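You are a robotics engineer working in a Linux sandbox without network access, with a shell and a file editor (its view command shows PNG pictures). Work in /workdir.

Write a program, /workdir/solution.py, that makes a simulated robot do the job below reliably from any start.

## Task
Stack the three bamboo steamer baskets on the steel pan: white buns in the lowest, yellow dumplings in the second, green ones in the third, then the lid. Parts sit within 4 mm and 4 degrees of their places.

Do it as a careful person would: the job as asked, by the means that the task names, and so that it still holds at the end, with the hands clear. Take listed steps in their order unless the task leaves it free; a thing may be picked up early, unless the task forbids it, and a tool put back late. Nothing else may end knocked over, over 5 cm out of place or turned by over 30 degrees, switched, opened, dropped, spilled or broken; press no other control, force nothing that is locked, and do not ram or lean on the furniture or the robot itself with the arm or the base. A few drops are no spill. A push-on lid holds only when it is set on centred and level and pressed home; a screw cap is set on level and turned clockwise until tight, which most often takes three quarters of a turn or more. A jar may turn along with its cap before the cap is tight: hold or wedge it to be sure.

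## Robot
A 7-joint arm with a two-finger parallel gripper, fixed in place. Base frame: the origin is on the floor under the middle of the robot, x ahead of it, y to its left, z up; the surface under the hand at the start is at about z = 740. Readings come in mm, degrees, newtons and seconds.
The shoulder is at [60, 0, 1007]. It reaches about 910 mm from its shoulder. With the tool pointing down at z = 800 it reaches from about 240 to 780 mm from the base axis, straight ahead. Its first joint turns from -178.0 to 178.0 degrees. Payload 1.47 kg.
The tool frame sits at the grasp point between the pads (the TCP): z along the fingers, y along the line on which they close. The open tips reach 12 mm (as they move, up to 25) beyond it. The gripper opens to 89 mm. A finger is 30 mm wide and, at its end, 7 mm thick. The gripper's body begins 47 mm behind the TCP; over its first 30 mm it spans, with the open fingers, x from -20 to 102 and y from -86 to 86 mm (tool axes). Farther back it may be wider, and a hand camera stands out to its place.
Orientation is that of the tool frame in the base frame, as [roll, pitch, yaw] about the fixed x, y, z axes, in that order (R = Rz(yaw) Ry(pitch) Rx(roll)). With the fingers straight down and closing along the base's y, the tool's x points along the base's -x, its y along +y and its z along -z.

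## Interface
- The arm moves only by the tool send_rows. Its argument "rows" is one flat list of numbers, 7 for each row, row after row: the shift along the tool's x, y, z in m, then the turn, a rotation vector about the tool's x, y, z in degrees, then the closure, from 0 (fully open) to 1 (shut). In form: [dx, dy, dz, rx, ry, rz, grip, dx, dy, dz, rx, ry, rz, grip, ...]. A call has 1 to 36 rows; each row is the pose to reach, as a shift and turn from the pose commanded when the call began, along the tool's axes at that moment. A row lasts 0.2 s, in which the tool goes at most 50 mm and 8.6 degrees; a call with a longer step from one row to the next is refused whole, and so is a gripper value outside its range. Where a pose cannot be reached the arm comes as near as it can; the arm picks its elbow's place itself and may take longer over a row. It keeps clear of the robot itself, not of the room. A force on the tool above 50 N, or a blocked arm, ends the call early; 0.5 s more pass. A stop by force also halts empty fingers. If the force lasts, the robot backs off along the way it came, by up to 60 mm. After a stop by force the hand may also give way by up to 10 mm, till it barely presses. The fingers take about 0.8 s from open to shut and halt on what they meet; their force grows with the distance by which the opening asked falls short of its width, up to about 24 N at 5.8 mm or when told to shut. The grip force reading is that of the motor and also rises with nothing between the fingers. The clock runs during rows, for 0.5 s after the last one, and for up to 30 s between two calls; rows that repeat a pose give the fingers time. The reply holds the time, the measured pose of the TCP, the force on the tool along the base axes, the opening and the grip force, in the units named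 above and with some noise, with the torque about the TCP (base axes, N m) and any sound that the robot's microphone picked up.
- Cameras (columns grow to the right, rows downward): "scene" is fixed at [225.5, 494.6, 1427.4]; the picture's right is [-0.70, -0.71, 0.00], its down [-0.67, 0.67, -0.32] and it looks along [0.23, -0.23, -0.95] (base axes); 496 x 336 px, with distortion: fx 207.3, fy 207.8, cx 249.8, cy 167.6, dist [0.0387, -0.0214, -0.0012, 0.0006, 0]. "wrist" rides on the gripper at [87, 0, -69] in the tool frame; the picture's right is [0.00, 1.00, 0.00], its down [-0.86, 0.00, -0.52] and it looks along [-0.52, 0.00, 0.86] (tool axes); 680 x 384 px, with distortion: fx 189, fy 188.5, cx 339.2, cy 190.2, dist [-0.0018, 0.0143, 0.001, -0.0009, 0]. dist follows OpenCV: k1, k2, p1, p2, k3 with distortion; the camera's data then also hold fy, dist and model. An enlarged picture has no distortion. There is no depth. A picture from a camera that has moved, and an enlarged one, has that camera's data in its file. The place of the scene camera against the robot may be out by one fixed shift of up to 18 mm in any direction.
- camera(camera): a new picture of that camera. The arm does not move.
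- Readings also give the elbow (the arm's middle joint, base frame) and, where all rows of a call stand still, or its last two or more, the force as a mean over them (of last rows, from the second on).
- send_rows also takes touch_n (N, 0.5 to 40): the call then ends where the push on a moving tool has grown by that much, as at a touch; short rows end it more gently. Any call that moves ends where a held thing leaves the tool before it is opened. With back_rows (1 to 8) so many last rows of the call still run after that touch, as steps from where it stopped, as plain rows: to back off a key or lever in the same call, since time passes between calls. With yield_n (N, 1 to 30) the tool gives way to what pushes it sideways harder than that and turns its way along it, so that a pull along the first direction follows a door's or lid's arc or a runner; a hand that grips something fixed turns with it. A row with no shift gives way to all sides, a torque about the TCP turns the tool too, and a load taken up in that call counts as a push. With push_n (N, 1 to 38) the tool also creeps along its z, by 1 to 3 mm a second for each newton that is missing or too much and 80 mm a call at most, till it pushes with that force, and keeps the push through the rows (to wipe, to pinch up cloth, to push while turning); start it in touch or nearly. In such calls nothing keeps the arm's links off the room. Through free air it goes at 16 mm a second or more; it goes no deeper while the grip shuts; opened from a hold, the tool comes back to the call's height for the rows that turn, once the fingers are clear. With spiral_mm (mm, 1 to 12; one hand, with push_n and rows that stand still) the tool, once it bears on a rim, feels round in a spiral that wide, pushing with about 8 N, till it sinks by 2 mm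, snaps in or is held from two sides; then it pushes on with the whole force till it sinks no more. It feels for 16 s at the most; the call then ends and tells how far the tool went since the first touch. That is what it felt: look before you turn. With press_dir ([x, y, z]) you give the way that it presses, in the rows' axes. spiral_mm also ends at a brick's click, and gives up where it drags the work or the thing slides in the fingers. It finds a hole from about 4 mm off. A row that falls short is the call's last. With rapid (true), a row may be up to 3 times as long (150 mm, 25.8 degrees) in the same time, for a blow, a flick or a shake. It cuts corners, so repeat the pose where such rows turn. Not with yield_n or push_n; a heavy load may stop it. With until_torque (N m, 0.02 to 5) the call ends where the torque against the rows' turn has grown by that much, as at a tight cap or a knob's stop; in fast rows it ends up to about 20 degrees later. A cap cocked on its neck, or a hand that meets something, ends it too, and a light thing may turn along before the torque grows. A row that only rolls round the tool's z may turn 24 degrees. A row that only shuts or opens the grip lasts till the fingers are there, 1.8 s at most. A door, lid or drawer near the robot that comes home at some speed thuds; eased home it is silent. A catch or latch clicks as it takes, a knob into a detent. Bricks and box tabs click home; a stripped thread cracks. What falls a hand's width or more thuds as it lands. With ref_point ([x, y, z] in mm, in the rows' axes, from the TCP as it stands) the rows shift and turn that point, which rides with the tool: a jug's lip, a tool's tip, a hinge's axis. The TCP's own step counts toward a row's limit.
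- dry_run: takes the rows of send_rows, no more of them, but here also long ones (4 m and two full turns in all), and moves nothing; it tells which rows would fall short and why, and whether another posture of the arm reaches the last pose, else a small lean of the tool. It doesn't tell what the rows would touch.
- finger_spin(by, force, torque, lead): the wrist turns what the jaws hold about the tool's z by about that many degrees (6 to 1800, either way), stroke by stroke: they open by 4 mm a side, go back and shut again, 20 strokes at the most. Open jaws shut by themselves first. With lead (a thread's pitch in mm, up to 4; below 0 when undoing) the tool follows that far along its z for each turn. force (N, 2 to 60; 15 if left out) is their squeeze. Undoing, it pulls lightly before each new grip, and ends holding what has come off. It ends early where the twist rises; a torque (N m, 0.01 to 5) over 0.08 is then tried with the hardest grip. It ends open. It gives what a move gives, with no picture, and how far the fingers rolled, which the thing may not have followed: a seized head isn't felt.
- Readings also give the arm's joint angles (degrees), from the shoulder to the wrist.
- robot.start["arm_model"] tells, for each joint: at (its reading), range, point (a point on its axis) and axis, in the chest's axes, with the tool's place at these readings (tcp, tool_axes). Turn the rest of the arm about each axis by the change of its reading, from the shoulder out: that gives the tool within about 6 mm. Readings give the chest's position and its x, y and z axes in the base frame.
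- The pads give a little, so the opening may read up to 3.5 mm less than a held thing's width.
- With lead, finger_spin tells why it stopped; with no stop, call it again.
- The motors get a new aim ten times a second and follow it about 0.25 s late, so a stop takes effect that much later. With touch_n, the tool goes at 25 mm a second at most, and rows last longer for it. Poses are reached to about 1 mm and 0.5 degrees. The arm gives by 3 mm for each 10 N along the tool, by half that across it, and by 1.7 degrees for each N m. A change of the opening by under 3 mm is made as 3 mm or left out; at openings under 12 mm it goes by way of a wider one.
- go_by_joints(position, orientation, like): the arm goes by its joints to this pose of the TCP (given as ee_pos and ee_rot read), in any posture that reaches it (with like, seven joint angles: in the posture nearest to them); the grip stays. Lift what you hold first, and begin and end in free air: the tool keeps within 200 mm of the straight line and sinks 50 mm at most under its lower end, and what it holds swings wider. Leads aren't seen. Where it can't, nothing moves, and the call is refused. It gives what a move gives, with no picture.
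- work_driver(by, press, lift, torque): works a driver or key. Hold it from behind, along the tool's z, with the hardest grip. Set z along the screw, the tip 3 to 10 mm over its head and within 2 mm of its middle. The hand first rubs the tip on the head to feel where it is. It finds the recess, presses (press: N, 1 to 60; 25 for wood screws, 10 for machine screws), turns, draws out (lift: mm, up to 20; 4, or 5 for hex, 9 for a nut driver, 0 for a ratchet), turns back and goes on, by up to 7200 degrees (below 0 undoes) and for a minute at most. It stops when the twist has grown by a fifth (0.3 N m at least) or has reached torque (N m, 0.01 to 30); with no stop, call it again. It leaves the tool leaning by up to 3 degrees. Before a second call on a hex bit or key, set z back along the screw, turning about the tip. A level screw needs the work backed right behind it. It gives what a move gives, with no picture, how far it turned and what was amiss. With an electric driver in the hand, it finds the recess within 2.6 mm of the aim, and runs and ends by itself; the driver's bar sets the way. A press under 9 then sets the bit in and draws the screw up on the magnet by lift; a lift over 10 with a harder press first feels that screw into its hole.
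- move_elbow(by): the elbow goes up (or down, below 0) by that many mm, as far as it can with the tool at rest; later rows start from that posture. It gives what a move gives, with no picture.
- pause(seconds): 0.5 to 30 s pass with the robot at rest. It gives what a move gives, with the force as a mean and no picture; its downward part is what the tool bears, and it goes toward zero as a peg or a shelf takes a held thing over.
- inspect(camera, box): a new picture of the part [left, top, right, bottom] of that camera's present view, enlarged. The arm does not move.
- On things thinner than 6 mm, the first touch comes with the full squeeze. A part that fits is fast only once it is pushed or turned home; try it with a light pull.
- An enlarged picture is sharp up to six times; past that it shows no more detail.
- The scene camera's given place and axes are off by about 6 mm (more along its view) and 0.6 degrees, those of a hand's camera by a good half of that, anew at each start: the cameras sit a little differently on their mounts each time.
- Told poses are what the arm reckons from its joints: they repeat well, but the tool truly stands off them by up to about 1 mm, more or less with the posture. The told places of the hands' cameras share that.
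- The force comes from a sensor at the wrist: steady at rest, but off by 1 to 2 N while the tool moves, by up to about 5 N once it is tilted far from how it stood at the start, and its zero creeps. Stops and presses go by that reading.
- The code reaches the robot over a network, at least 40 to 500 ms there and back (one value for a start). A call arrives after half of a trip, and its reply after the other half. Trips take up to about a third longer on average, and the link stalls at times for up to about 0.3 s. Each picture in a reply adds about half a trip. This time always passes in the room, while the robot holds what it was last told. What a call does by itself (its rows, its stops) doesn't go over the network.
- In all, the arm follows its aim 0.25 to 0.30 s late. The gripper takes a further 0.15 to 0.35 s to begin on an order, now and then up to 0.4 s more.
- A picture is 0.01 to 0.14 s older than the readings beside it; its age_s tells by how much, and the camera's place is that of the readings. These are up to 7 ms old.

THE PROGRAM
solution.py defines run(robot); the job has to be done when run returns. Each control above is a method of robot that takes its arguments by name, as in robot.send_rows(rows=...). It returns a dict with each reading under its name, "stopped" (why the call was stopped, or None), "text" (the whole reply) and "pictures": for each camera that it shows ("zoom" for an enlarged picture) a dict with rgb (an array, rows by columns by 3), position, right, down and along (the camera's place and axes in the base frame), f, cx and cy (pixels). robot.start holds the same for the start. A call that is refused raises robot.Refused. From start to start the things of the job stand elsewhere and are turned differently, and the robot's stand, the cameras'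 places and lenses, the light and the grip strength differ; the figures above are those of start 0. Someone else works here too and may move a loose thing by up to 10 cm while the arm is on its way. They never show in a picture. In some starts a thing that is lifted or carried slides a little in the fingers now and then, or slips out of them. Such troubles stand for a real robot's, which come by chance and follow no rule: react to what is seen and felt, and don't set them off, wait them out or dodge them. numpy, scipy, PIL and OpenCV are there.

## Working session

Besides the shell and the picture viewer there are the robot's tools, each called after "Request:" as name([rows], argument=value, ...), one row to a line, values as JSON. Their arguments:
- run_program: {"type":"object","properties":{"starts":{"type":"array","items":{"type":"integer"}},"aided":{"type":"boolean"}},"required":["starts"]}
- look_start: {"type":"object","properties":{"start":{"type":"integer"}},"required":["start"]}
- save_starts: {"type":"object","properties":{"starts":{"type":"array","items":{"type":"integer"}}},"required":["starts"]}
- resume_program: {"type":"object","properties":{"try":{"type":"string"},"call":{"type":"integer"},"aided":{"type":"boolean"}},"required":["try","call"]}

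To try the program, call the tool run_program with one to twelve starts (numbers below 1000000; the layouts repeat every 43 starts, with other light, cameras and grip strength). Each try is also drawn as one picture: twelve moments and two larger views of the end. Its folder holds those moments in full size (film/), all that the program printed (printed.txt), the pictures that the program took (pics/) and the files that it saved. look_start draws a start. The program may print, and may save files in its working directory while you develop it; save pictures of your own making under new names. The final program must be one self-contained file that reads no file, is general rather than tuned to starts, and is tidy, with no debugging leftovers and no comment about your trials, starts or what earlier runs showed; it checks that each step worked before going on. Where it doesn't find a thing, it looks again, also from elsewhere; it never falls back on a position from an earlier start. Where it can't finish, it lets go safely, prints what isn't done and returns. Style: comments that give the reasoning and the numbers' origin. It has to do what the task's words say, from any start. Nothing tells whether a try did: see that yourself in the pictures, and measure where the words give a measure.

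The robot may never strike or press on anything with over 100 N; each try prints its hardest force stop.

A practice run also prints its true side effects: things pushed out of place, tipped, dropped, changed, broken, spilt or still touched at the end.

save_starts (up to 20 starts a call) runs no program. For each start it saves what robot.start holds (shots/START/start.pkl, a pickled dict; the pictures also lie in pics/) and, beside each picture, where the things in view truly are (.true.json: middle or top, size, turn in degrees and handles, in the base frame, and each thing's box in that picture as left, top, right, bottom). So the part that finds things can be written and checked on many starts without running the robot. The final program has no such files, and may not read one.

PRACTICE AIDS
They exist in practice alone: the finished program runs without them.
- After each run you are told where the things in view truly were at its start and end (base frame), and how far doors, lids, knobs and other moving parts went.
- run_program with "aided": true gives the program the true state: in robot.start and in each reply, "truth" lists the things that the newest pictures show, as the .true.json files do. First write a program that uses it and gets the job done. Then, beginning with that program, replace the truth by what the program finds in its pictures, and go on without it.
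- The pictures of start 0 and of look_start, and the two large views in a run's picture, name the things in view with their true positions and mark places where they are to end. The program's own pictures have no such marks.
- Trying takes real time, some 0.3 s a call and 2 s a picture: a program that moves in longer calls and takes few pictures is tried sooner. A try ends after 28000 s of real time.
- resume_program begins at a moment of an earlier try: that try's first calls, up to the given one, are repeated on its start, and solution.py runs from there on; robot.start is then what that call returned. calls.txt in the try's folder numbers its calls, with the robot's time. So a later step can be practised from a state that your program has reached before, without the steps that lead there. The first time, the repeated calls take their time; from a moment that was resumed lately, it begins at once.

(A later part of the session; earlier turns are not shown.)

```bash
cd /workdir && cat -n src/c_arm.py; cat -n src/d_plan.py
```

```text
     1	
     2	
     3	# ---------------------------------------------------------------- the arm
     4	
     5	class Arm:
     6	    """Moves the hand and keeps track of where it is. A path is an array with the `numbers` of its poses."""
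     7	
     8	    # The hand's own frame puts the wrist joint 247 mm over the TCP and 76 mm to the side of it,
     9	    # and upper arm and forearm stretch to 648.8 mm (from the arm's model).
    10	    WRIST_UP, WRIST_SIDE, STRETCH_LIMITS = 247, 76, (190, 640)
    11	    TWIST_LIMIT = 155    # the last joint turns by 175 either way; a lean takes up some of that
    12	
    13	    def __init__(self, robot):
    14	        start = robot.start
    15	        self.robot, self.asked_gap = robot, OPEN
    16	        self.sag = 0.0    # how much lower the hand stands than the robot tells
    17	        self.shoulder = start["chest position"] + np.dot(start["arm_model"]["point"][0], start["chest axes"])
    18	        self.note(start)
    19	        # A move by the joints may sink by 50 mm, and has to clear the whole stack even so.
    20	        self.home = raised(self.measured, max(COUNTER + STACK_HEIGHT + 70 - self.measured[2, 3], 0))
    21	
    22	    def note(self, reply, aim=None):
    23	        """Rows count from the pose last commanded. It is known only from the aim and the reading: take their mean."""
    24	        self.reply, self.gap = reply, reply["finger_gap"]
    25	        told = pose(*reply["ee_pos"], reply["ee_rot"][2], -reply["ee_rot"][1], reply["ee_rot"][0])
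    26	        self.at = self.measured = raised(told @ TOOL, -self.sag)
    27	        if aim is not None and not reply["stopped"] and self.distance_to(aim) < 3:
    28	            self.at = aim @ pose(*numbers(np.linalg.inv(aim) @ self.measured) / 2)
    29	
    30	    def distance_to(self, at):
    31	        return np.linalg.norm((self.measured - at)[:3, 3])
    32	
    33	    def heading(self, at):
    34	        return heading_of(at[..., :3, 3] - self.shoulder)
    35	
    36	    def twist(self, hands):
    37	        """How far the last joint is from its middle, where the camera is on the side away from the robot."""
    38	        return wrap(yaw_of(hands) - self.heading(hands))
    39	
    40	    def stretch(self, hands):
    41	        """The distance from the shoulder to the wrist joint."""
    42	        up = hands[..., :3, 2]
    43	        offset = hands[..., :3, 3] + self.WRIST_UP * up - self.shoulder
    44	        along = (offset * up).sum(-1)
    45	        return np.hypot(along, np.linalg.norm(offset - along[..., None] * up, axis=-1) - self.WRIST_SIDE)
    46	
    47	    def out_of_reach(self, hands):
    48	        stretch = self.stretch(hands)
    49	        return np.abs(stretch - np.clip(stretch, *self.STRETCH_LIMITS))
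    50	
    51	    def wound_up(self):
    52	        """Whether shoulder or wrist have swung through a straight pose into a posture that soon runs out of range."""
    53	        joints = self.reply["joint angles"]
    54	        return abs(joints[0]) > 130 or abs(joints[4]) > 110 or joints[5] < 0
    55	
    56	    def go_home(self):
    57	        """Back to the posture of the start, high over the counter."""
    58	        start = self.robot.start
    59	        self.rise(max(self.home[2, 3] - self.at[2, 3], 0))
    60	        with suppress(self.robot.Refused):
    61	            self.note(self.robot.go_by_joints(position=self.home[:3, 3].tolist(),
    62	                                              orientation=[float(x) for x in start["ee_rot"]],
    63	                                              like=[float(x) for x in start["joint angles"]]))
    64	
    65	    def line(self, goal, pivot=(0, 0, 0)):
    66	        """The path to a pose on which the hand's point `pivot` goes straight and the last joint stays in its range."""
    67	        ends, joint = np.array([numbers(self.at), numbers(goal)]), self.reply["joint angles"][6]
    68	        ends[:, 3] = (self.heading(self.at) - joint + wrap(self.twist(self.at) + joint),
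    69	                      self.heading(goal) + self.twist(goal))
    70	        path = np.linspace(*ends, 41)
    71	        swing = pose(0, 0, 0, *path[:, 3:].T)[:, :3, :3] @ pivot
    72	        path[:, :3] += np.linspace(swing[0], swing[-1], len(path)) - swing
    73	        return path
    74	
    75	    def send(self, poses, **options):
    76	        """One row for each pose. Tells why the call was stopped, if it was."""
    77	        steps = np.linalg.inv(self.at @ TOOL) @ poses @ TOOL
    78	        turns = Rotation.from_matrix(steps[:, :3, :3]).as_rotvec(degrees=True)
    79	        rows = np.column_stack([steps[:, :3, 3] / 1000, turns, np.full(len(poses), 1 - self.asked_gap / OPEN)])
    80	        self.note(self.robot.send_rows(rows=rows.ravel().tolist(), **options), poses[-1])
    81	        return self.reply["stopped"]
    82	
    83	    def follow(self, legs, pace):
    84	        """Go along these paths at up to `pace` mm and 7 degrees a row, easing in and out of each."""
    85	        calls = [[]]
    86	        for path in legs:
    87	            steps = np.diff(path, axis=0)
    88	            rows = np.r_[0, np.cumsum(np.maximum(np.linalg.norm(steps[:, :3], axis=1) / pace,
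    89	                                                 np.linalg.norm(steps[:, 3:], axis=1) / 7))]
    90	            if rows[-1] < 0.005:
    91	                continue
    92	            # A call's turn has to stay under half a circle, so long paths go in pieces.
    93	            marks = np.linspace(0, rows[-1], int(rows[-1] / 20) + 2)
    94	            for low, high in zip(marks, marks[1:]):
    95	                speeds = np.convolve(np.ones(int(high - low) + 1), np.ones(3))
    96	                at = low + (high - low) * np.r_[np.cumsum(speeds) / speeds.sum(), 1]
    97	                if len(calls[-1]) + len(at) > 36 or (low > 0 and calls[-1]):
    98	                    calls.append([])
    99	                calls[-1] += list(pose(*(np.interp(at, rows, column) for column in path.T)))
   100	        for poses in filter(None, calls):
   101	            if self.send(np.array(poses)):
   102	                raise Again(self.reply["stopped"])
   103	
   104	    def feel_down(self, goal, beyond=0):
   105	        """Creep down to a pose close by, or so far beyond it, until a touch. Tells how far above it the hand stayed."""
   106	        unloaded = self.reply["force"][2]
   107	        for _ in range(3):
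   108	            path = self.line(raised(goal, -beyond))
   109	            # A stop takes effect a row late, and the arm presses with 3 N more for each mm: hence the short rows.
   110	            count = min(int((self.distance_to(goal) + beyond) / 2.2) + 1, 35)
   111	            shares = np.r_[1:count + 1, count] / count
   112	            self.send(pose(*(path[0] + shares[:, None] * (path[-1] - path[0])).T), touch_n=2.7)
   113	            short = self.measured[2, 3] - goal[2, 3]
   114	            # The force reads up to 2 N off while the tool moves, so an early stop with no load is tried again.
   115	            if short < 2.5 or self.reply["force"][2] > unloaded + 1.2:
   116	                break
   117	        return short
   118	
   119	    def drag(self, shift):
   120	        """Slide the hand by up to 24 mm with a light push on what it touches; the push takes 2 s to build up."""
   121	        steps = np.linspace(0, 1, 25)[:, None] * shift
   122	        self.send(pose(*np.vstack([np.zeros((10, 3)), steps]).T) @ self.at, push_n=2.5)
   123	
   124	    def rise(self, by):
   125	        self.follow([self.line(raised(self.at, by))], 15)
   126	
   127	    def grip(self, gap):
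   128	        self.asked_gap = gap
   129	        self.send(np.array([self.at] * 2))
   130	
   131	    def pinch(self, gap, force):
   132	        """Close on soft food no deeper than this force needs, and tell if it is reached."""
   133	        wide = self.asked_gap
   134	        # The opening cannot be changed by less than 3 mm, so each narrower try starts from wide open again.
   135	        for narrower in (0, 0.3, 0.6, 1, 1.5, 2.1, 2.8):
   136	            # One reading is 0.3 N off, so six are averaged. While the fingers still hunt, theirs do not count.
   137	            forces = []
   138	            for _ in range(20):
   139	                self.grip(gap - narrower)
   140	                calm = not self.reply["stopped"] and self.reply["grasp_force"] < 3
   141	                forces = forces + [self.reply["grasp_force"]] if calm else []
   142	                if len(forces) == 6:
   143	                    break
   144	            if forces and np.mean(forces) > force:
   145	                return True
   146	            self.grip(wide)
   147	            if not forces:
   148	                break    # something is in the way, and closing further would crush it
   149	        return False
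   150	
   151	
   152	class Eyes:
   153	    """The wrist camera."""
   154	
   155	    def __init__(self, robot, arm):
   156	        self.robot, self.arm, self.lens = robot, arm, robot.start["pictures"]["wrist"]
   157	        # The camera's told place strays from the hand's by over 1 mm, so it is reckoned from the hand's pose.
   158	        self.mount = self.told_mount = np.linalg.inv(arm.measured) @ camera_pose(self.lens)
   159	        self.cast = None
   160	
   161	    def view(self, point=None, half=0):
   162	        """A picture of all that is in view, or an enlarged one of what lies within `half` of a point."""
   163	        if point is None:
   164	            picture = self.robot.camera(camera="wrist")["pictures"]["wrist"]
   165	        else:
   166	            ring = point + half * unit(np.arange(0, 360, 15))
   167	            where = pixels(self.lens, self.arm.measured @ self.mount, ring)[0]
   168	            size = np.array(self.lens["rgb"].shape[1::-1])
   169	            low = np.clip(where.min(0), 0, size - 40)
   170	            box = np.r_[low, np.clip(where.max(0), low + 40, size)]
   171	            picture = self.robot.inspect(camera="wrist", box=[int(edge) for edge in box])["pictures"]["zoom"]
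   172	        if self.cast is None:
   173	            self.cast = colour_cast(picture)
   174	        view = View(picture, self.arm.measured @ self.mount, self.cast)
   175	        for low, high in finger_boxes(self.arm.gap) + BODY_BOXES[:1]:
   176	            view.hide(moved(self.arm.measured, np.column_stack(every(*zip(low, high)))))
   177	        return view
   178	
   179	    def calibrate(self, sightings, dots):
   180	        """Find how the camera sits on the hand from pictures of the same dots, taken with the hand turned.
   181	
   182	        Each sighting is the hand's pose, a picture, the dots' numbers and their pixels. Tells the typical miss.
   183	        """
   184	        def misses(x):
   185	            mount, shifts = self.told_mount @ pose(*x[:6]), x[7:7 + 2 * len(dots)].reshape(-1, 2)
   186	            points = dots + np.column_stack([shifts, np.full(len(dots), x[6])])
   187	            out = []
   188	            for hand, picture, which, seen in sightings:
   189	                expected, depth = pixels(picture, hand @ mount, points[which])
   190	                out.append((expected - seen) * depth[:, None] / picture["f"])
   191	            # Each miss is scaled by its likely size: 0.4 mm for a dot, 3 mm and 0.25 degrees for the mount.
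   192	            return np.r_[np.vstack(out).ravel() / 0.4, x[:3] / 3, x[3:6] / 0.25, x[6] / 0.5]
   193	        solved = least_squares(misses, np.zeros(7 + 2 * len(dots)), loss="soft_l1", f_scale=2)
   194	        self.mount = self.told_mount @ pose(*solved.x[:6])
   195	        return 0.4 * np.percentile(np.abs(solved.fun[:-7]), 70)
     1	
     2	
     3	# ---------------------------------------------------------------- planning
     4	
     5	@dataclass
     6	class Grip:
     7	    thing: Thing
     8	    cost: float
     9	    approach: np.ndarray    # the hand's pose in the thing's frame before the fingers close
    10	    way: np.ndarray         # the same once they have closed; a round thing's frame is turned to suit
    11	    width: float            # of the thing between the pads
    12	    slack: float            # how much wider the fingers are on the way down
    13	    lift: float             # how far above its place the hand waits
    14	    rescue: bool = False    # it only serves to get the thing out or upright
    15	
    16	
    17	def grips(kind):
    18	    """Ways to hold a thing: the hand's poses in the thing's frame, and a cost for each."""
    19	    up = pose(z=tip_length(kind.hold))
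    20	    if kind is BASKET:
    21	        # Anywhere on the wall, with the camera to either side. A lean turns about the middle of the pads.
    22	        around, side, lean = every(np.arange(0, 360, 10), (-90, 90), (-10, 0, 10, 20, 30))
    23	        x, y, _ = WALL_MIDDLE * unit(around).T
    24	        half = (kind.height - kind.tips) / 2
    25	        return pose(x, y, kind.tips + half, around + side, lean) @ raised(up, -half), (lean / 12) ** 2
    26	    if kind is LID:
    27	        yaw, lean, roll, shift = every(np.arange(0, 360, 15), (0, 7, 14, 21), [0], [0])
    28	    elif kind is GREEN:
    29	        yaw, lean, roll, shift = every((0, 180), (-6, 0, 6), (-4, 0, 4), (-3, 0, 3))
    30	    else:
    31	        yaw, lean, roll, shift = every([0], (-5, 0, 5, 10, 15, 20, 25), [0], (-6, -3, 0, 3, 6, 9))
    32	    # A lean lowers one corner of the fingertips, so the hand stays higher by that much. A roll is made up for only
    33	    # in part, since it also raises one finger, and the food slides off a pad that ends over 4 mm above its foot.
    34	    z = kind.tips + 14 * np.abs(np.sin(np.radians(lean))) + 7 * np.abs(np.sin(np.radians(roll)))
    35	    cost = (lean / (2.5 if kind is GREEN else 12)) ** 2 + (roll / 1.7) ** 2 + (shift / 4.5) ** 2
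    36	    if kind is BUN:
    37	        # The pads have to reach some 5 mm past its widest part, or it slips out under them.
    38	        past = (BUN_WAIST - z) * np.cos(np.radians(lean)) + shift * np.sin(np.radians(lean))
    39	        cost += (np.maximum(5.5 - past, 0) / 1.2) ** 2
    40	    return pose(yaw=yaw) @ pose(shift, 0, z, 0, lean, roll) @ up, cost
    41	
    42	
    43	def settings(kind, places):
    44	    """Poses in which a thing may be let go at these places (in the frame of its seat), and a cost for each."""
    45	    if kind not in FOODS:
    46	        # One that cannot be turned right in this grip is set on as it comes, and turned in a second grip.
    47	        yaw = np.arange(0, 360, 30)
    48	        return pose(yaw=yaw), 30.0 * (yaw % kind.period != 0)
    49	    # Food may be let go a little tilted, which gains reach or keeps the fingers off the wall. It settles flat.
    50	    if kind is GREEN:
    51	        place, yaw, lean, roll = every(places, [90], (-6, 0, 6), (0, -4, -7, -10))
    52	    else:
    53	        place, yaw, lean, roll = every(places, np.arange(0, 360, 10), (-10, -5, 0, 5), [0])
    54	    x, y, _ = kind.spread * unit(place).T
    55	    z = 0.8 + 0.7 * kind.radius * np.abs(np.sin(np.radians(lean))) + 14 * np.abs(np.sin(np.radians(roll)))
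    56	    return pose(x, y, z, place + yaw, lean, roll), (lean / 5) ** 2 + (roll / 7) ** 2
    57	
    58	
    59	# Toppled food is turned by gripping it at one of these leans and setting it down at another. Beyond them
    60	# the camera, or the box opposite it, would touch the floor.
    61	LEANS = np.array([-35, -30, -20, -10, 0, 10, 20, 30, 40, 50])
    62	
    63	
    64	def tilt_cost(tilt):
    65	    """A cost for letting food go at a tilt. It rights itself from up to about 40 degrees, or else needs another grip."""
    66	    return tilt / 4 + 15 * np.clip((tilt - 30) / 20, 0, 1)
    67	
    68	
    69	def contacts(thing, direction):
    70	    """The two points at which pads that close along a direction meet a piece of food."""
    71	    body = moved(thing.at, np.vstack([BODIES[thing.kind], (0, 0, thing.kind.height)]))
    72	    across = body @ direction
    73	    ends = [(end, body[np.abs(across - end) < 1].mean(0)) for end in (across.min(), across.max())]
    74	    return np.array([point + direction * (end - point @ direction) for end, point in ends])
    75	
    76	
    77	def rescue_grips(thing):
    78	    """Ways to hold food in any attitude. For each direction of closing: the hand's poses, the food's width and the costs."""
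    79	    kind, at = thing.kind, thing.at
    80	    oversize = np.ptp(BODIES[kind][:, 1]) - kind.width    # the outline in pictures is larger than what the pads feel
    81	    heading = yaw_of(at) + 90 if kind is GREEN else heading_of(at[:3, 2])
    82	    lean, shift, depth = every(LEANS, (-12, -6, 0, 6, 12), (4, 7, 10))
    83	    # A green dumpling is held by its ends, which come to lie close to the floor.
    84	    cost = (shift / 5) ** 2 + ((depth - 4) / 1.5 if kind is GREEN else (depth - 10) / 4) ** 2
    85	    for turn in np.arange(0, 360, 15 if kind is BUN else 90):
    86	        direction = unit(heading + turn + 90)
    87	        one, other = contacts(thing, direction)
    88	        span = (other - one) @ direction
    89	        hands = pose(*(one + other) / 2, heading + turn, lean) @ pose(shift, 0, tip_length(span - oversize) - depth)
    90	        # Where the pads do not meet it opposite each other, it twists out of them.
    91	        skew = np.degrees(np.arccos(min(span / np.linalg.norm(other - one), 1)))
    92	        # It can be turned only about the line between the pads: how much of its tilt would be left at best?
    93	        left = tilt_of(pose(lean=LEANS)[:, None] @ np.linalg.inv(hands) @ at).min(0)
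    94	        yield hands, span - oversize, cost + tilt_cost(left) + 12 * (turn % 180 > 0) + (skew / 8) ** 2
    95	
    96	
    97	class Region:
    98	    """The convex outline, seen from above, of all points that it has been given."""
    99	
   100	    def __init__(self):
   101	        self.corners, self.borders = np.zeros((0, 3)), np.array([[0, 0, 1e3]])
   102	
   103	    def widen(self, points):
   104	        points = np.vstack([self.corners, points])
   105	        hull = ConvexHull(points[:, :2])
   106	        self.corners, self.borders = points[hull.vertices], hull.equations
   107	
   108	    def outside(self, points, margin=0):
   109	        """How far points are from being inside it by a margin."""
   110	        return np.maximum((points[..., :2] @ self.borders[:, :2].T + self.borders[:, 2]).max(-1) + margin, 0)
   111	
   112	
   113	class Room:
   114	    """What is known to stand on the counter, and the ways that this leaves open for the hand."""
   115	
   116	    def __init__(self, arm):
   117	        self.arm = arm
   118	        self.loose = []     # things that stand by themselves
   119	        self.stack = []     # the pan and the parts that sit well on it, from the bottom up
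   120	        self.on_top = []    # what rests on the stack and belongs to the step in hand
   121	        # Walls and the leaflet are not mapped. The hand keeps within the outline of the robot's own place,
   122	        # its own at the start and all things seen, and so stays off them.
   123	        self.free = Region()
   124	        self.free.widen(arm.shoulder + 200 * unit(np.arange(0, 360, 30)))
   125	        self.free.widen(moved(arm.measured, hand_points(OPEN)[1]))
   126	        # Nor is the counter's edge. Only between things that were seen standing on it is the counter sure to be.
   127	        self.counter = Region()
   128	
   129	    def of(self, kind):
   130	        return [thing for thing in self.loose if thing.kind is kind]
   131	
   132	    def add(self, thing):
   133	        """Whatever was on the map in its place is this same thing, or has gone."""
   134	        def group(kind):
   135	            return kind in FOODS, kind is TRAY
   136	        within = 20 if thing.kind in FOODS else np.inf if thing.kind is TRAY else 100
   137	        self.loose = [other for other in self.loose
   138	                      if group(other.kind) != group(thing.kind)
   139	                      or np.linalg.norm(other.middle() - thing.middle()) > within] + [thing]
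   140	        corners = np.array([(c.real, c.imag, 0) for c in CORNERS])
   141	        for region in (self.free, self.counter):
   142	            region.widen(moved(thing.at, corners if thing.kind is TRAY else envelope(thing.kind)))
   143	
   144	    def forget(self, thing):
   145	        self.loose, self.on_top = ([other for other in things if other is not thing]
   146	                                   for things in (self.loose, self.on_top))
   147	
   148	    def on_tray(self, at):
   149	        return any((np.abs((np.linalg.inv(tray.at) @ at)[:2, 3]) < TRAY_HALF).all() for tray in self.of(TRAY))
   150	
   151	    def may_hold_food(self, point):
   152	        """Whether a piece that fell between the tray and the stack could lie here; it rolls by less than 100 mm."""
   153	        pan, here = self.stack[0].at, pose(*point)
   154	        ends = [complex(*thing.at[:2, 3]) for thing in self.stack[:1] + self.of(TRAY)]
   155	        beside, _ = distances(point, np.array([solid(TRAY.radius + 60, 0, ends[0], ends[-1])], complex))
   156	        return (beside[0] < 0 and self.free.outside(point) < 100 and apart(here, pan) > PAN.radius
   157	                and apart(here, pose(*self.arm.shoulder)) > 330)
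   158	
   159	    def holder(self, at):
   160	        """The basket or lid in or on which food at this place lies, if any."""
   161	        return next((thing for thing in self.stack[::-1] + self.loose
   162	                     if thing.kind in (BASKET, LID) and apart(thing.at, at) < WALL_MIDDLE), None)
   163	
   164	    def floor(self, at):
   165	        """The height at which food at this place rests."""
   166	        holder = self.holder(at)
   167	        if holder:
   168	            return holder.at[2, 3] + (BASKET_FLOOR if holder.kind is BASKET else LID_TOP)
   169	        return COUNTER + TRAY_FLOOR * self.on_tray(at)
   170	
   171	    def open_spots(self, near):
   172	        """Level poses on the counter or tray round a point, and a cost that rises within 40 mm of anything."""
   173	        spots = pose(*every(*(np.arange(-400, 401, 20) + near[:2, None])))
   174	        feet = spots[:, None, :3, 3]
   175	        cost = (np.maximum(40 - self.clearance(feet, None), 0) / 3 + 3 * self.counter.outside(feet[:, 0], 60)
   176	                + 100 * np.array([self.holder(spot) is not None for spot in spots]) + apart(spots, pose(*near)) / 100)
   177	        return spots @ pose(z=[self.floor(spot) for spot in spots], yaw=self.arm.heading(spots)), cost
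   178	
   179	    def solids(self, points, without=None, margin=30):
   180	        """The solids that come near these points."""
   181	        rows = np.vstack([np.array([solid(0, 0)], complex)] +
   182	                         [thing.solids() for thing in self.loose + self.stack + self.on_top if thing is not without])
   183	        points = points.reshape(-1, 3)
   184	        near = (np.maximum(*distances(points[::len(points) // 1500 + 1], rows)) < margin).any(0)
   185	        near[0] = True
   186	        return rows[near]
   187	
   188	    def clearance(self, points, without):
   189	        solids = self.solids(points, without)
   190	        return np.concatenate([np.maximum(*distances(part, solids)).min((1, 2))
   191	                               for part in np.array_split(points, len(points) // 200 + 1)])
   192	
   193	    def awkwardness(self, hands, gap, via=(), without=None):
   194	        """A cost for each hand pose, endless where the arm cannot take it or the poses `via` that lead to it."""
   195	        cost = 0.5 * (self.arm.twist(hands) / 150) ** 2
   196	        for at in (hands, *via):
   197	            cost += 0.5 * (np.maximum(self.arm.stretch(at) - 600, 0) / 40) ** 2
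   198	            cost[(self.arm.out_of_reach(at) > 0) | (np.abs(self.arm.twist(at)) > Arm.TWIST_LIMIT)] = np.inf
   199	        possible = np.isfinite(cost)
   200	        if possible.any():
   201	            slim, bulk = (moved(hands[possible], points) for points in hand_points(gap))
   202	            # The fingers should have 6 mm of room and need 1; the bulk of the hand should have 14.
   203	            room = self.clearance(slim, without)
   204	            cost[possible] += ((np.maximum(6 - room, 0) / 2) ** 2 + 25 * np.maximum(1 - room, 0)
   205	                               + (np.maximum(14 - self.clearance(bulk, without), 0) / 5) ** 2
   206	                               + (self.free.outside(bulk).max(1) / 15) ** 2)
   207	        return cost
   208	
   209	    def blocked(self, grip, by=0):
   210	        """Whether the fingers would lack more than this much room beside the thing."""
   211	        slim = moved(grip.thing.at @ grip.approach, hand_points(grip.width + grip.slack)[0])
   212	        return not grip.cost < 150 or self.clearance(slim[None], grip.thing)[0] < -by
   213	
   214	    def leaning_costs(self, hands, gap, floor, without=None):
   215	        """`awkwardness` for hands that lean so far that they could touch the floor, or the wrist the stack."""
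   216	        slim, bulk = (moved(hands, points) for points in hand_points(gap))
   217	        top, axis = self.stack[-1], complex(*self.stack[-1].at[:2, 3])
   218	        tower = np.array([solid(top.kind.radius, top.at[2, 3] + top.kind.height, axis, axis)], complex)
   219	        wrist = moved(hands, WRIST_POINTS)
   220	        barred = ((slim[..., 2].min(1) < floor + 1.5) | (bulk[..., 2].min(1) < floor + 8)
   221	                  | (self.clearance(bulk, without) < 2) | (self.clearance(wrist, without) < 10)
   222	                  | (np.maximum(*distances(wrist, tower)).min((1, 2)) < 25))
   223	        cost = self.awkwardness(hands, gap, [raised(hands, 60)], without)
   224	        return np.where(barred, np.inf, cost + (self.free.outside(moved(hands, WRIST_TOP))[:, 0] / 25) ** 2)
   225	
   226	    def route(self, goal, cargo):
   227	        """Three legs to a pose: straight up, across over everything, straight down.
   228	
   229	        `cargo` holds the points of what is carried, in the hand's frame.
   230	        """
   231	        arm = self.arm
   232	        slim, bulk = hand_points(max(arm.gap, arm.asked_gap))
   233	        points = np.vstack([slim[::3], bulk, cargo])
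   234	        line = arm.line(goal, cargo.mean(0) if len(cargo) else np.zeros(3))
   235	        inward = -unit(arm.heading(pose(*line.T))) * np.sin(np.linspace(0, np.pi, len(line)))[:, None] ** 0.7
   236	        options = []
   237	        for bow in (0, 40, 80, 160, -60):
   238	            path = line.copy()
   239	            path[:, :3] += bow * inward
   240	            swept = moved(pose(*path.T), np.vstack([points, WRIST_POINTS]))
   241	            beside, over = distances(swept, self.solids(swept * (1, 1, 0)))
   242	            # 12 mm over all that is within 20, and over anything loose that may have been moved into the way.
   243	            lift = np.maximum(np.where(beside < 20, 12 - over, 0).max((1, 2)), COUNTER + 69 - swept[..., 2].min(1))
   244	            gone = np.r_[0, np.cumsum(np.linalg.norm(np.diff(swept[..., :2], axis=0), axis=2).max(1))]
   245	            # Heights change no steeper than 1 to 1, so the cargo stays low as long as it can.
   246	            path[:, 2] = (path[:, 2] + np.maximum(lift, 0) - np.abs(gone - gone[:, None])).max(1)
   247	            outside = self.free.outside(swept[:, :len(points)]).max(1)
   248	            options.append((arm.out_of_reach(pose(*path.T)).max() + outside.max() - outside[[0, -1]].max()
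   249	                            + abs(bow) / 20, path))
   250	        path = min(options, key=lambda option: option[0])[1]
   251	        return np.array([line[0], path[0]]), path, np.array([path[-1], line[-1]])
```

```bash
cd /workdir && cat -n src/e_job.py | sed -n 1,330p
```

```text
     1	
     2	
     3	# ---------------------------------------------------------------- the job
     4	
     5	class Job:
     6	    SPARE_TRIES = 14     # for each step, on top of one for each thing
     7	    HOVER = 18           # between the fingertips or the held thing and what they are about to go down on
     8	    CLOSE, HIGH = 190, 320   # the camera's height over what it looks at
     9	
    10	    def __init__(self, robot):
    11	        self.robot, self.arm = robot, Arm(robot)
    12	        self.eyes, self.room = Eyes(robot, self.arm), Room(self.arm)
    13	        self.held = None    # the thing in the hand, with its pose in the hand's frame
    14	        self.origin = None  # the hand's pose where that thing was gripped
    15	        self.width = 0      # its width between the pads
    16	        self.dismissed = []  # points at which a patch turned out not to be food
    17	        self.tried = []     # the hand's poses in all grips of this step, so that one which failed is not repeated
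    18	        self.loosened = False  # whether that was the last thing tried on a piece that is hemmed in
    19	        self.deeper = 0.0   # how much lower than usual the fingers go, once something of this step has slipped
    20	        self.overlook = None  # the hand's pose from which the stack is judged
    21	        self.height_error = 0.0  # how much too high the stack shows from there
    22	        self.steps = [kind for food in FOODS for kind in (BASKET, food)] + [LID]
    23	
    24	    def build(self):
    25	        self.survey()
    26	        while self.steps:
    27	            self.do_step(self.steps[0])
    28	            self.steps.pop(0)
    29	
    30	    # ------------------------------------------------ getting about and looking
    31	
    32	    def travel(self, goal):
    33	        cargo = moved(self.held.at, envelope(self.held.kind)) if self.held else np.zeros((0, 3))
    34	        self.arm.follow(self.room.route(goal, cargo), 25 if self.held else 35)
    35	        if self.arm.distance_to(goal) > 5:
    36	            raise Again("the hand did not get there")
    37	
    38	    def vantage(self, point, height):
    39	        """A pose with the camera over a point, or as near to that as there is reach and room."""
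    40	        heading = self.arm.heading(pose(*point))
    41	        turn, lean, back, higher = every(np.arange(-90, 91, 30), (14, 24), (0, 30, 60, 120, 200), (0, 60, 120))
    42	        hands = pose(yaw=heading + turn, lean=lean)
    43	        hands[:, :3, 3] = (point + np.outer(height + higher, (0, 0, 1)) - np.outer(back, unit(heading))
    44	                           - hands[:, :3, :3] @ self.eyes.mount[:3, 3])
    45	        cost = (self.room.awkwardness(hands, OPEN) + (back / 20) ** 2 + (higher / 40) ** 2 + lean / 20
    46	                + np.abs(self.arm.twist(hands) - self.arm.twist(self.arm.at)) / 300)
    47	        if not np.isfinite(cost.min()):
    48	            raise Again("that spot cannot be looked at")
    49	        return hands[cost.argmin()]
    50	
    51	    def set_out(self, goal, gap):
    52	        """Travel with the empty hand at this opening, by way of the first posture if the arm is wound up."""
    53	        self.arm.asked_gap = gap
    54	        if self.arm.wound_up():
    55	            with suppress(Again):
    56	                self.travel(self.arm.home)
    57	            self.arm.go_home()
    58	        self.travel(goal)
    59	
    60	    def look_down(self, point, height):
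    61	        self.set_out(self.vantage(point, height), OPEN)
    62	
    63	    def view(self, point=None, half=0, past_stack=True):
    64	        """A view in which the held thing and, if the look goes past it, the stack count as hidden parts."""
    65	        view = self.eyes.view(point, half)
    66	        if self.held:
    67	            view.hide(moved(self.arm.measured @ self.held.at, envelope(self.held.kind)))
    68	        for part in self.room.stack[1:] if past_stack else ():
    69	            view.hide(moved(part.at, envelope(part.kind)))
    70	        return view
    71	
    72	    def notice(self, view, kind, point, half):
    73	        """Put the loose things of a kind that show round a point on the map, and give them."""
    74	        room, seen = self.room, []
    75	        for at in find(view, kind, (*point[:2], COUNTER + TRAY_FLOOR * (kind in FOODS)), half):
    76	            if any(apart(at, part.at) < 60 for part in room.stack):
    77	                continue
    78	            if kind in FOODS and not room.on_tray(at):
    79	                # Off the tray the test is stricter: a floor tile beyond the counter's edge can pass for a bun.
    80	                at = refind(view, kind, raised(at, room.floor(at) - at[2, 3]), 0.92)
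    81	            elif kind not in FOODS and view.grain(at[:3, 3]) > 1 and all(apart(at, t.at) > 12 for t in room.of(kind)):
    82	                # From afar one round thing is easily taken for another, so a new one is checked enlarged.
    83	                at = refind(self.view(at[:3, 3] + (0, 0, kind.height), 110), kind, at, 0.72)
    84	            if at is not None:
    85	                seen.append(Thing(kind, at))
    86	                room.add(seen[-1])
    87	        # With more on the map than there can be, those that failed to show have been moved.
    88	        missed = [thing for thing in room.of(kind) if thing not in seen and apart(thing.at, pose(*point)) < half]
    89	        for thing in missed[:max(len(room.of(kind)) - self.left(kind), 0)]:
    90	            room.loose.remove(thing)
    91	        return seen
    92	
    93	    def left(self, kind):
    94	        """How many things of a kind are not on the stack."""
    95	        if kind in FOODS and kind not in self.steps:
    96	            return 0
    97	        return kind.count - sum(thing.kind is kind for thing in self.room.stack + self.room.on_top)
    98	
    99	    def notice_food(self, point):
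   100	        """From above a point: put the tray and the food round it on the map."""
   101	        view = self.view(point, 200)
   102	        tray = find_tray(view, (*point[:2], COUNTER), 260)
   103	        if tray is not None:
   104	            self.room.add(Thing(TRAY, tray))
   105	        room, kind = self.room, self.steps[0]
   106	        seen = [thing for food in FOODS if self.left(food) for thing in self.notice(view, food, point, 190)]
   107	        # A piece that is needed now and is missing may have fallen over.
   108	        for spot in patches(view, kind, (*point[:2], COUNTER), 190) if kind in FOODS else ():
   109	            known = [thing.middle() for thing in room.loose if thing.kind in FOODS] + self.dismissed
   110	            if (len(room.of(kind)) < self.left(kind) and room.may_hold_food(spot)
   111	                    and all(np.linalg.norm((spot - other)[:2]) > 18 for other in known)):
   112	                thing = self.examine(kind, spot)
   113	                if thing:
   114	                    room.add(thing)
   115	                    seen.append(thing)
   116	                else:
   117	                    self.dismissed.append(spot)
   118	        return seen
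   119	
   120	    def examine(self, kind, point):
   121	        """Look from four sides at what may be a piece of food in any attitude. Gives the piece, or None."""
   122	        holder, floor = self.room.holder(pose(*point)), self.room.floor(pose(*point))
   123	        point, views = np.r_[point[:2], floor + kind.height / 2], []
   124	        for side in self.arm.heading(pose(*point)) + np.arange(45, 360, 90):
   125	            with suppress(Again):
   126	                self.look_down(point + 65 * unit(side), 165)
   127	                views.append(self.view(point, 55, past_stack=holder not in self.room.stack))
   128	        if holder and holder.kind is BASKET:
   129	            radius, height = BASKET.rings[-1]
   130	            for view in views:
   131	                view.clear *= view.cover(moved(holder.at, radius * unit(np.arange(0, 360, 10)) + (0, 0, height)))
   132	        at = find_any_way_up(views, kind, point) if len(views) > 1 else None
   133	        if at is None:
   134	            return None
   135	        thing = Thing(kind, at)
   136	        # The floor's height is known better than pictures tell it. The outline is 1 to 2 mm larger than the piece.
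   137	        hovers = moved(at, BODIES[kind])[:, 2].min() + 1 + (kind is BUN) - floor
   138	        if not thing.toppled():
   139	            thing.at = pose(*thing.middle()[:2], floor if at[2, 3] < floor + 5 else at[2, 3], yaw_of(at))
   140	        elif abs(hovers) < 2.5:
   141	            thing.at = raised(at, -hovers)
   142	        return thing
   143	
   144	    def scan(self, point, for_food):
   145	        """Map all that shows from high over a point of the counter."""
   146	        self.look_down(point, self.HIGH)
   147	        view = self.view()
   148	        tray = find_tray(view, point, 500)
   149	        if tray is not None:
   150	            self.room.add(Thing(TRAY, tray))
   151	        for kind in (PAN, LID, BASKET):
   152	            if self.left(kind):
   153	                self.notice(view, kind, point, 450)
   154	        if for_food:
   155	            self.notice_food(point)
   156	
   157	    def spots(self, near):
   158	        """Points all over the known part of the counter, from this one outwards; first along the way to the stack."""
   159	        stack = self.room.stack[0].at[:3, 3] if self.room.stack else near
   160	        x, y = every(np.arange(-900, 901, 50), np.arange(-900, 901, 50))
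   161	        grid, visited = np.column_stack([x + self.arm.shoulder[0], y + self.arm.shoulder[1], COUNTER + 0 * x]), []
   162	        distance = np.hypot(x, y)
   163	        while True:
   164	            options = grid[(self.room.free.outside(grid) == 0) & (distance > 330)]
   165	            for spot in visited:
   166	                options = options[np.linalg.norm(options - spot, axis=1) > 180]
   167	            if not len(options):
   168	                return
   169	            visited.append(options[(np.linalg.norm(options[:, :2] - near[:2], axis=1)
   170	                                    + 0.8 * np.linalg.norm(options[:, :2] - stack[:2], axis=1)).argmin()])
   171	            yield visited[-1]
   172	
   173	    def search(self, kind, near, least=1):
   174	        """Look from one spot after another until so many things of a kind are on the map."""
   175	        for spot in self.spots(near):
   176	            if len(self.room.of(kind)) >= least:
   177	                return
   178	            try:
   179	                self.scan(spot, kind in FOODS)
   180	            except Again as why:
   181	                print(f"Looking for a {kind.name}: {why}")
   182	        if not self.room.of(kind):
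   183	            raise Trouble(f"no {kind.name} is to be seen")
   184	
   185	    def fetch(self, kind):
   186	        """A loose thing of this kind, freshly seen. A toppled one goes first, then the farthest: it has least choice."""
   187	        def urgency(thing):
   188	            return thing.toppled(), apart(thing.at, pose(*self.arm.shoulder))
   189	        near = self.middle_of(TRAY) if kind in FOODS else self.middle_of(BASKET, LID)
   190	        for _ in range(6):
   191	            self.search(kind, near)
   192	            thing = max(self.room.of(kind), key=urgency)
   193	            if thing.toppled():
   194	                return thing
   195	            near = thing.at[:3, 3]
   196	            if kind in FOODS:
   197	                point = self.room.of(TRAY)[0].at[:3, 3] if self.room.on_tray(thing.at) else near
   198	                self.look_down(point, self.HIGH)
   199	                seen = [other for other in self.notice_food(point) if other.kind is kind]
   200	                if seen:
   201	                    return max(seen, key=urgency)
   202	            else:
   203	                point = near + (0, 0, kind.rings[0][1])
   204	                self.look_down(point, self.CLOSE)
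   205	                view = self.view(point, 125)
   206	                for found in self.notice(view, kind, point, 25):
   207	                    found.at = with_heading(view, kind, found.at)
   208	                    return found
   209	            self.room.forget(thing)
   210	            self.scan(np.r_[near[:2], COUNTER], kind in FOODS)
   211	        raise Trouble(f"no {kind.name} shows clearly")
   212	
   213	    # ------------------------------------------------ getting ready
   214	
   215	    def survey(self):
   216	        """Find everything, beginning where the scene camera shows the blue tray."""
   217	        picture = self.robot.start["pictures"]["scene"]
   218	        plan = Plan(View(picture, camera_pose(picture), colour_cast(picture)), np.r_[self.arm.shoulder[:2], COUNTER], 900, 4)
   219	        patches = plan.blobs(is_blue(plan.colours), 15e3, 80e3)
   220	        point = max(patches, key=len).mean(0) if patches else np.r_[self.arm.at[:2, 3], COUNTER]
   221	        self.room.free.widen(point + 100 * unit(np.arange(0, 360, 30)))
   222	        self.scan(point, True)
   223	        self.search(YELLOW, point, 3)
   224	        # Large things are known by their size, which needs a calibrated camera; the hand's true height refines it.
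   225	        self.calibrate()
   226	        for kind in (PAN, LID, BASKET):
   227	            self.search(kind, self.middle_of(PAN, LID, BASKET), kind.count)
   228	        self.feel_counter()
   229	        self.calibrate()
   230	        self.scan(self.middle_of(PAN, LID, BASKET), False)
   231	        self.stand_on(self.fetch(PAN))
   232	
   233	    def middle_of(self, *kinds):
   234	        things = [thing for thing in self.room.loose if thing.kind in kinds] or self.room.loose
   235	        return np.r_[np.mean([thing.at[:2, 3] for thing in things], 0), COUNTER]
   236	
   237	    def feel_counter(self):
   238	        """The told height can be 3 mm off, which is more than the fingertips have to spare. One light touch tells."""
   239	        room, arm = self.room, self.arm
   240	        spots, cost = room.open_spots(self.middle_of(PAN, TRAY))
   241	        hands = raised(spots, tip_length(GREEN.hold))
   242	        cost += room.awkwardness(hands, GREEN.hold) + 100 * (spots[:, 2, 3] > COUNTER)
   243	        for _ in range(4):
   244	            hand = hands[cost.argmin()]
   245	            self.set_out(raised(hand, 62), GREEN.hold)
   246	            short = arm.feel_down(hand, 6)
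   247	            touched = arm.reply["stopped"]
   248	            arm.rise(62)
   249	            if touched and abs(short) < 5:
   250	                arm.sag += short
   251	                arm.note(arm.reply)
   252	                return
   253	            cost += 100 * (apart(hands, hand) < 80)
   254	        print("The counter's height is uncertain.")
   255	
   256	    def calibrate(self):
   257	        """The camera sits up to 12 mm off its told place. The yellow dumplings' red dots serve as marks to find that."""
   258	        for _ in range(3):
   259	            dots = np.array([thing.at[:3, 3] for thing in self.room.of(YELLOW)]) + (0, 0, DOT_HEIGHT)
   260	            middle = dots.mean(0)
   261	            heading, distance = self.arm.heading(pose(*middle)), apart(pose(*middle), pose(*self.arm.shoulder))
   262	            x, y, _ = self.arm.shoulder + unit(heading) * min(distance, 620)
   263	            sightings = []
   264	            for twist, lean, height in ((-120, 0, 150), (0, 0, 150), (120, 0, 150), (0, 0, 250), (0, 30, 170)):
   265	                self.set_out(pose(x, y, COUNTER + height, heading + twist, lean), OPEN)
   266	                view = self.view(middle, np.linalg.norm(dots - middle, axis=1).max() + 30)
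   267	                plan = Plan(view, middle, 160, 0.5)
   268	                found = np.array([blob.mean(0) for blob in plan.blobs(is_dot(plan.colours), 15, 110)]).reshape(-1, 3)
   269	                # The dots stand over 60 mm apart.
   270	                which, match = np.nonzero(np.linalg.norm(dots[:, None] - found, axis=2) < 28)
   271	                sightings.append((self.arm.measured, view.picture, which, view.project(found[match])))
   272	            if all(len(which) for _, _, which, _ in sightings[:3]) and self.eyes.calibrate(sightings, dots) < 0.7:
   273	                return
   274	            self.scan(np.r_[middle[:2], COUNTER], True)
   275	            self.search(YELLOW, middle)
   276	        print("The camera's calibration is uncertain.")
   277	
   278	    def stand_on(self, pan):
   279	        """Make the pan the foot of the stack. The leaflet draws it with its -y handle towards the cook."""
   280	        if (np.linalg.inv(pan.at) @ pose(*self.arm.shoulder))[1, 3] > 0:
   281	            pan.at = pan.at @ pose(yaw=180)
   282	        self.room.loose.remove(pan)
   283	        self.room.stack = [pan]
   284	        self.choose_overlook()
   285	
   286	    # ------------------------------------------------ the stack
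   287	
   288	    def choose_overlook(self):
   289	        """The arm stands up to 1 mm off, depending on its posture. So all levels are judged from one and the same."""
   290	        self.overlook = self.vantage(self.room.stack[0].at[:3, 3] + (0, 0, STACK_HEIGHT), 140)
   291	
   292	    def seat(self, kind):
   293	        """The frame in which a thing's places on the stack are given."""
   294	        pan, top = self.room.stack[0], self.room.stack[-1]
   295	        # Up to 1 mm of the play in each joint is used to keep the stack on the pan's axis.
   296	        xy = top.at[:2, 3] + (pan.at - top.at)[:2, 3] / max(apart(pan.at, top.at), 1)
   297	        return pose(*xy, top.at[2, 3] + (BASKET_FLOOR if kind in FOODS else top.kind.height - NEST), yaw_of(pan.at))
   298	
   299	    def rim(self):
   300	        top = self.room.stack[-1]
   301	        return top.at[:3, 3] + (0, 0, top.kind.height)
   302	
   303	    def stack_offset(self, view):
   304	        """How far the stack's top shows from where it is on the map, or None if it is not about there."""
   305	        top = self.room.stack[-1]
   306	        at = refind(view, top.kind, top.at)
   307	        return None if at is None or apart(at, top.at) > 6 else (at - top.at)[:3, 3]
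   308	
   309	    def shift_stack(self, by):
   310	        for thing in self.room.stack + self.room.on_top:
   311	            thing.at = pose(*by) @ thing.at
   312	
   313	    def recover_stack(self):
   314	        """Find the stack again after it has been moved."""
   315	        top = self.room.stack[-1]
   316	        for spot in self.spots(self.rim()):
   317	            self.look_down(np.r_[spot[:2], self.rim()[2]], 260)
   318	            for at in find(self.view(past_stack=False), top.kind, np.r_[spot[:2], top.at[2, 3]], 160):
   319	                self.shift_stack(at[:3, 3] - top.at[:3, 3])
   320	                pan = self.room.stack[0]
   321	                self.look_down(moved(pan.at, np.array([[0, -90, PAN.height]]))[0], self.CLOSE + 50)
   322	                yaw = yaw_of(with_heading(self.view(pan.at[:3, 3], 140), PAN, pan.at))
   323	                pan.at = pan.at @ pose(yaw=wrap(yaw - yaw_of(pan.at), 180))
   324	                self.choose_overlook()
   325	                return
   326	        raise Trouble("the stack is not to be seen")
   327	
   328	    def review(self, kind):
   329	        """Look down on the stack and note the things of this step that rest on it."""
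   330	        self.room.on_top = self.room.on_top if kind in FOODS else self.room.on_top[:1]
```

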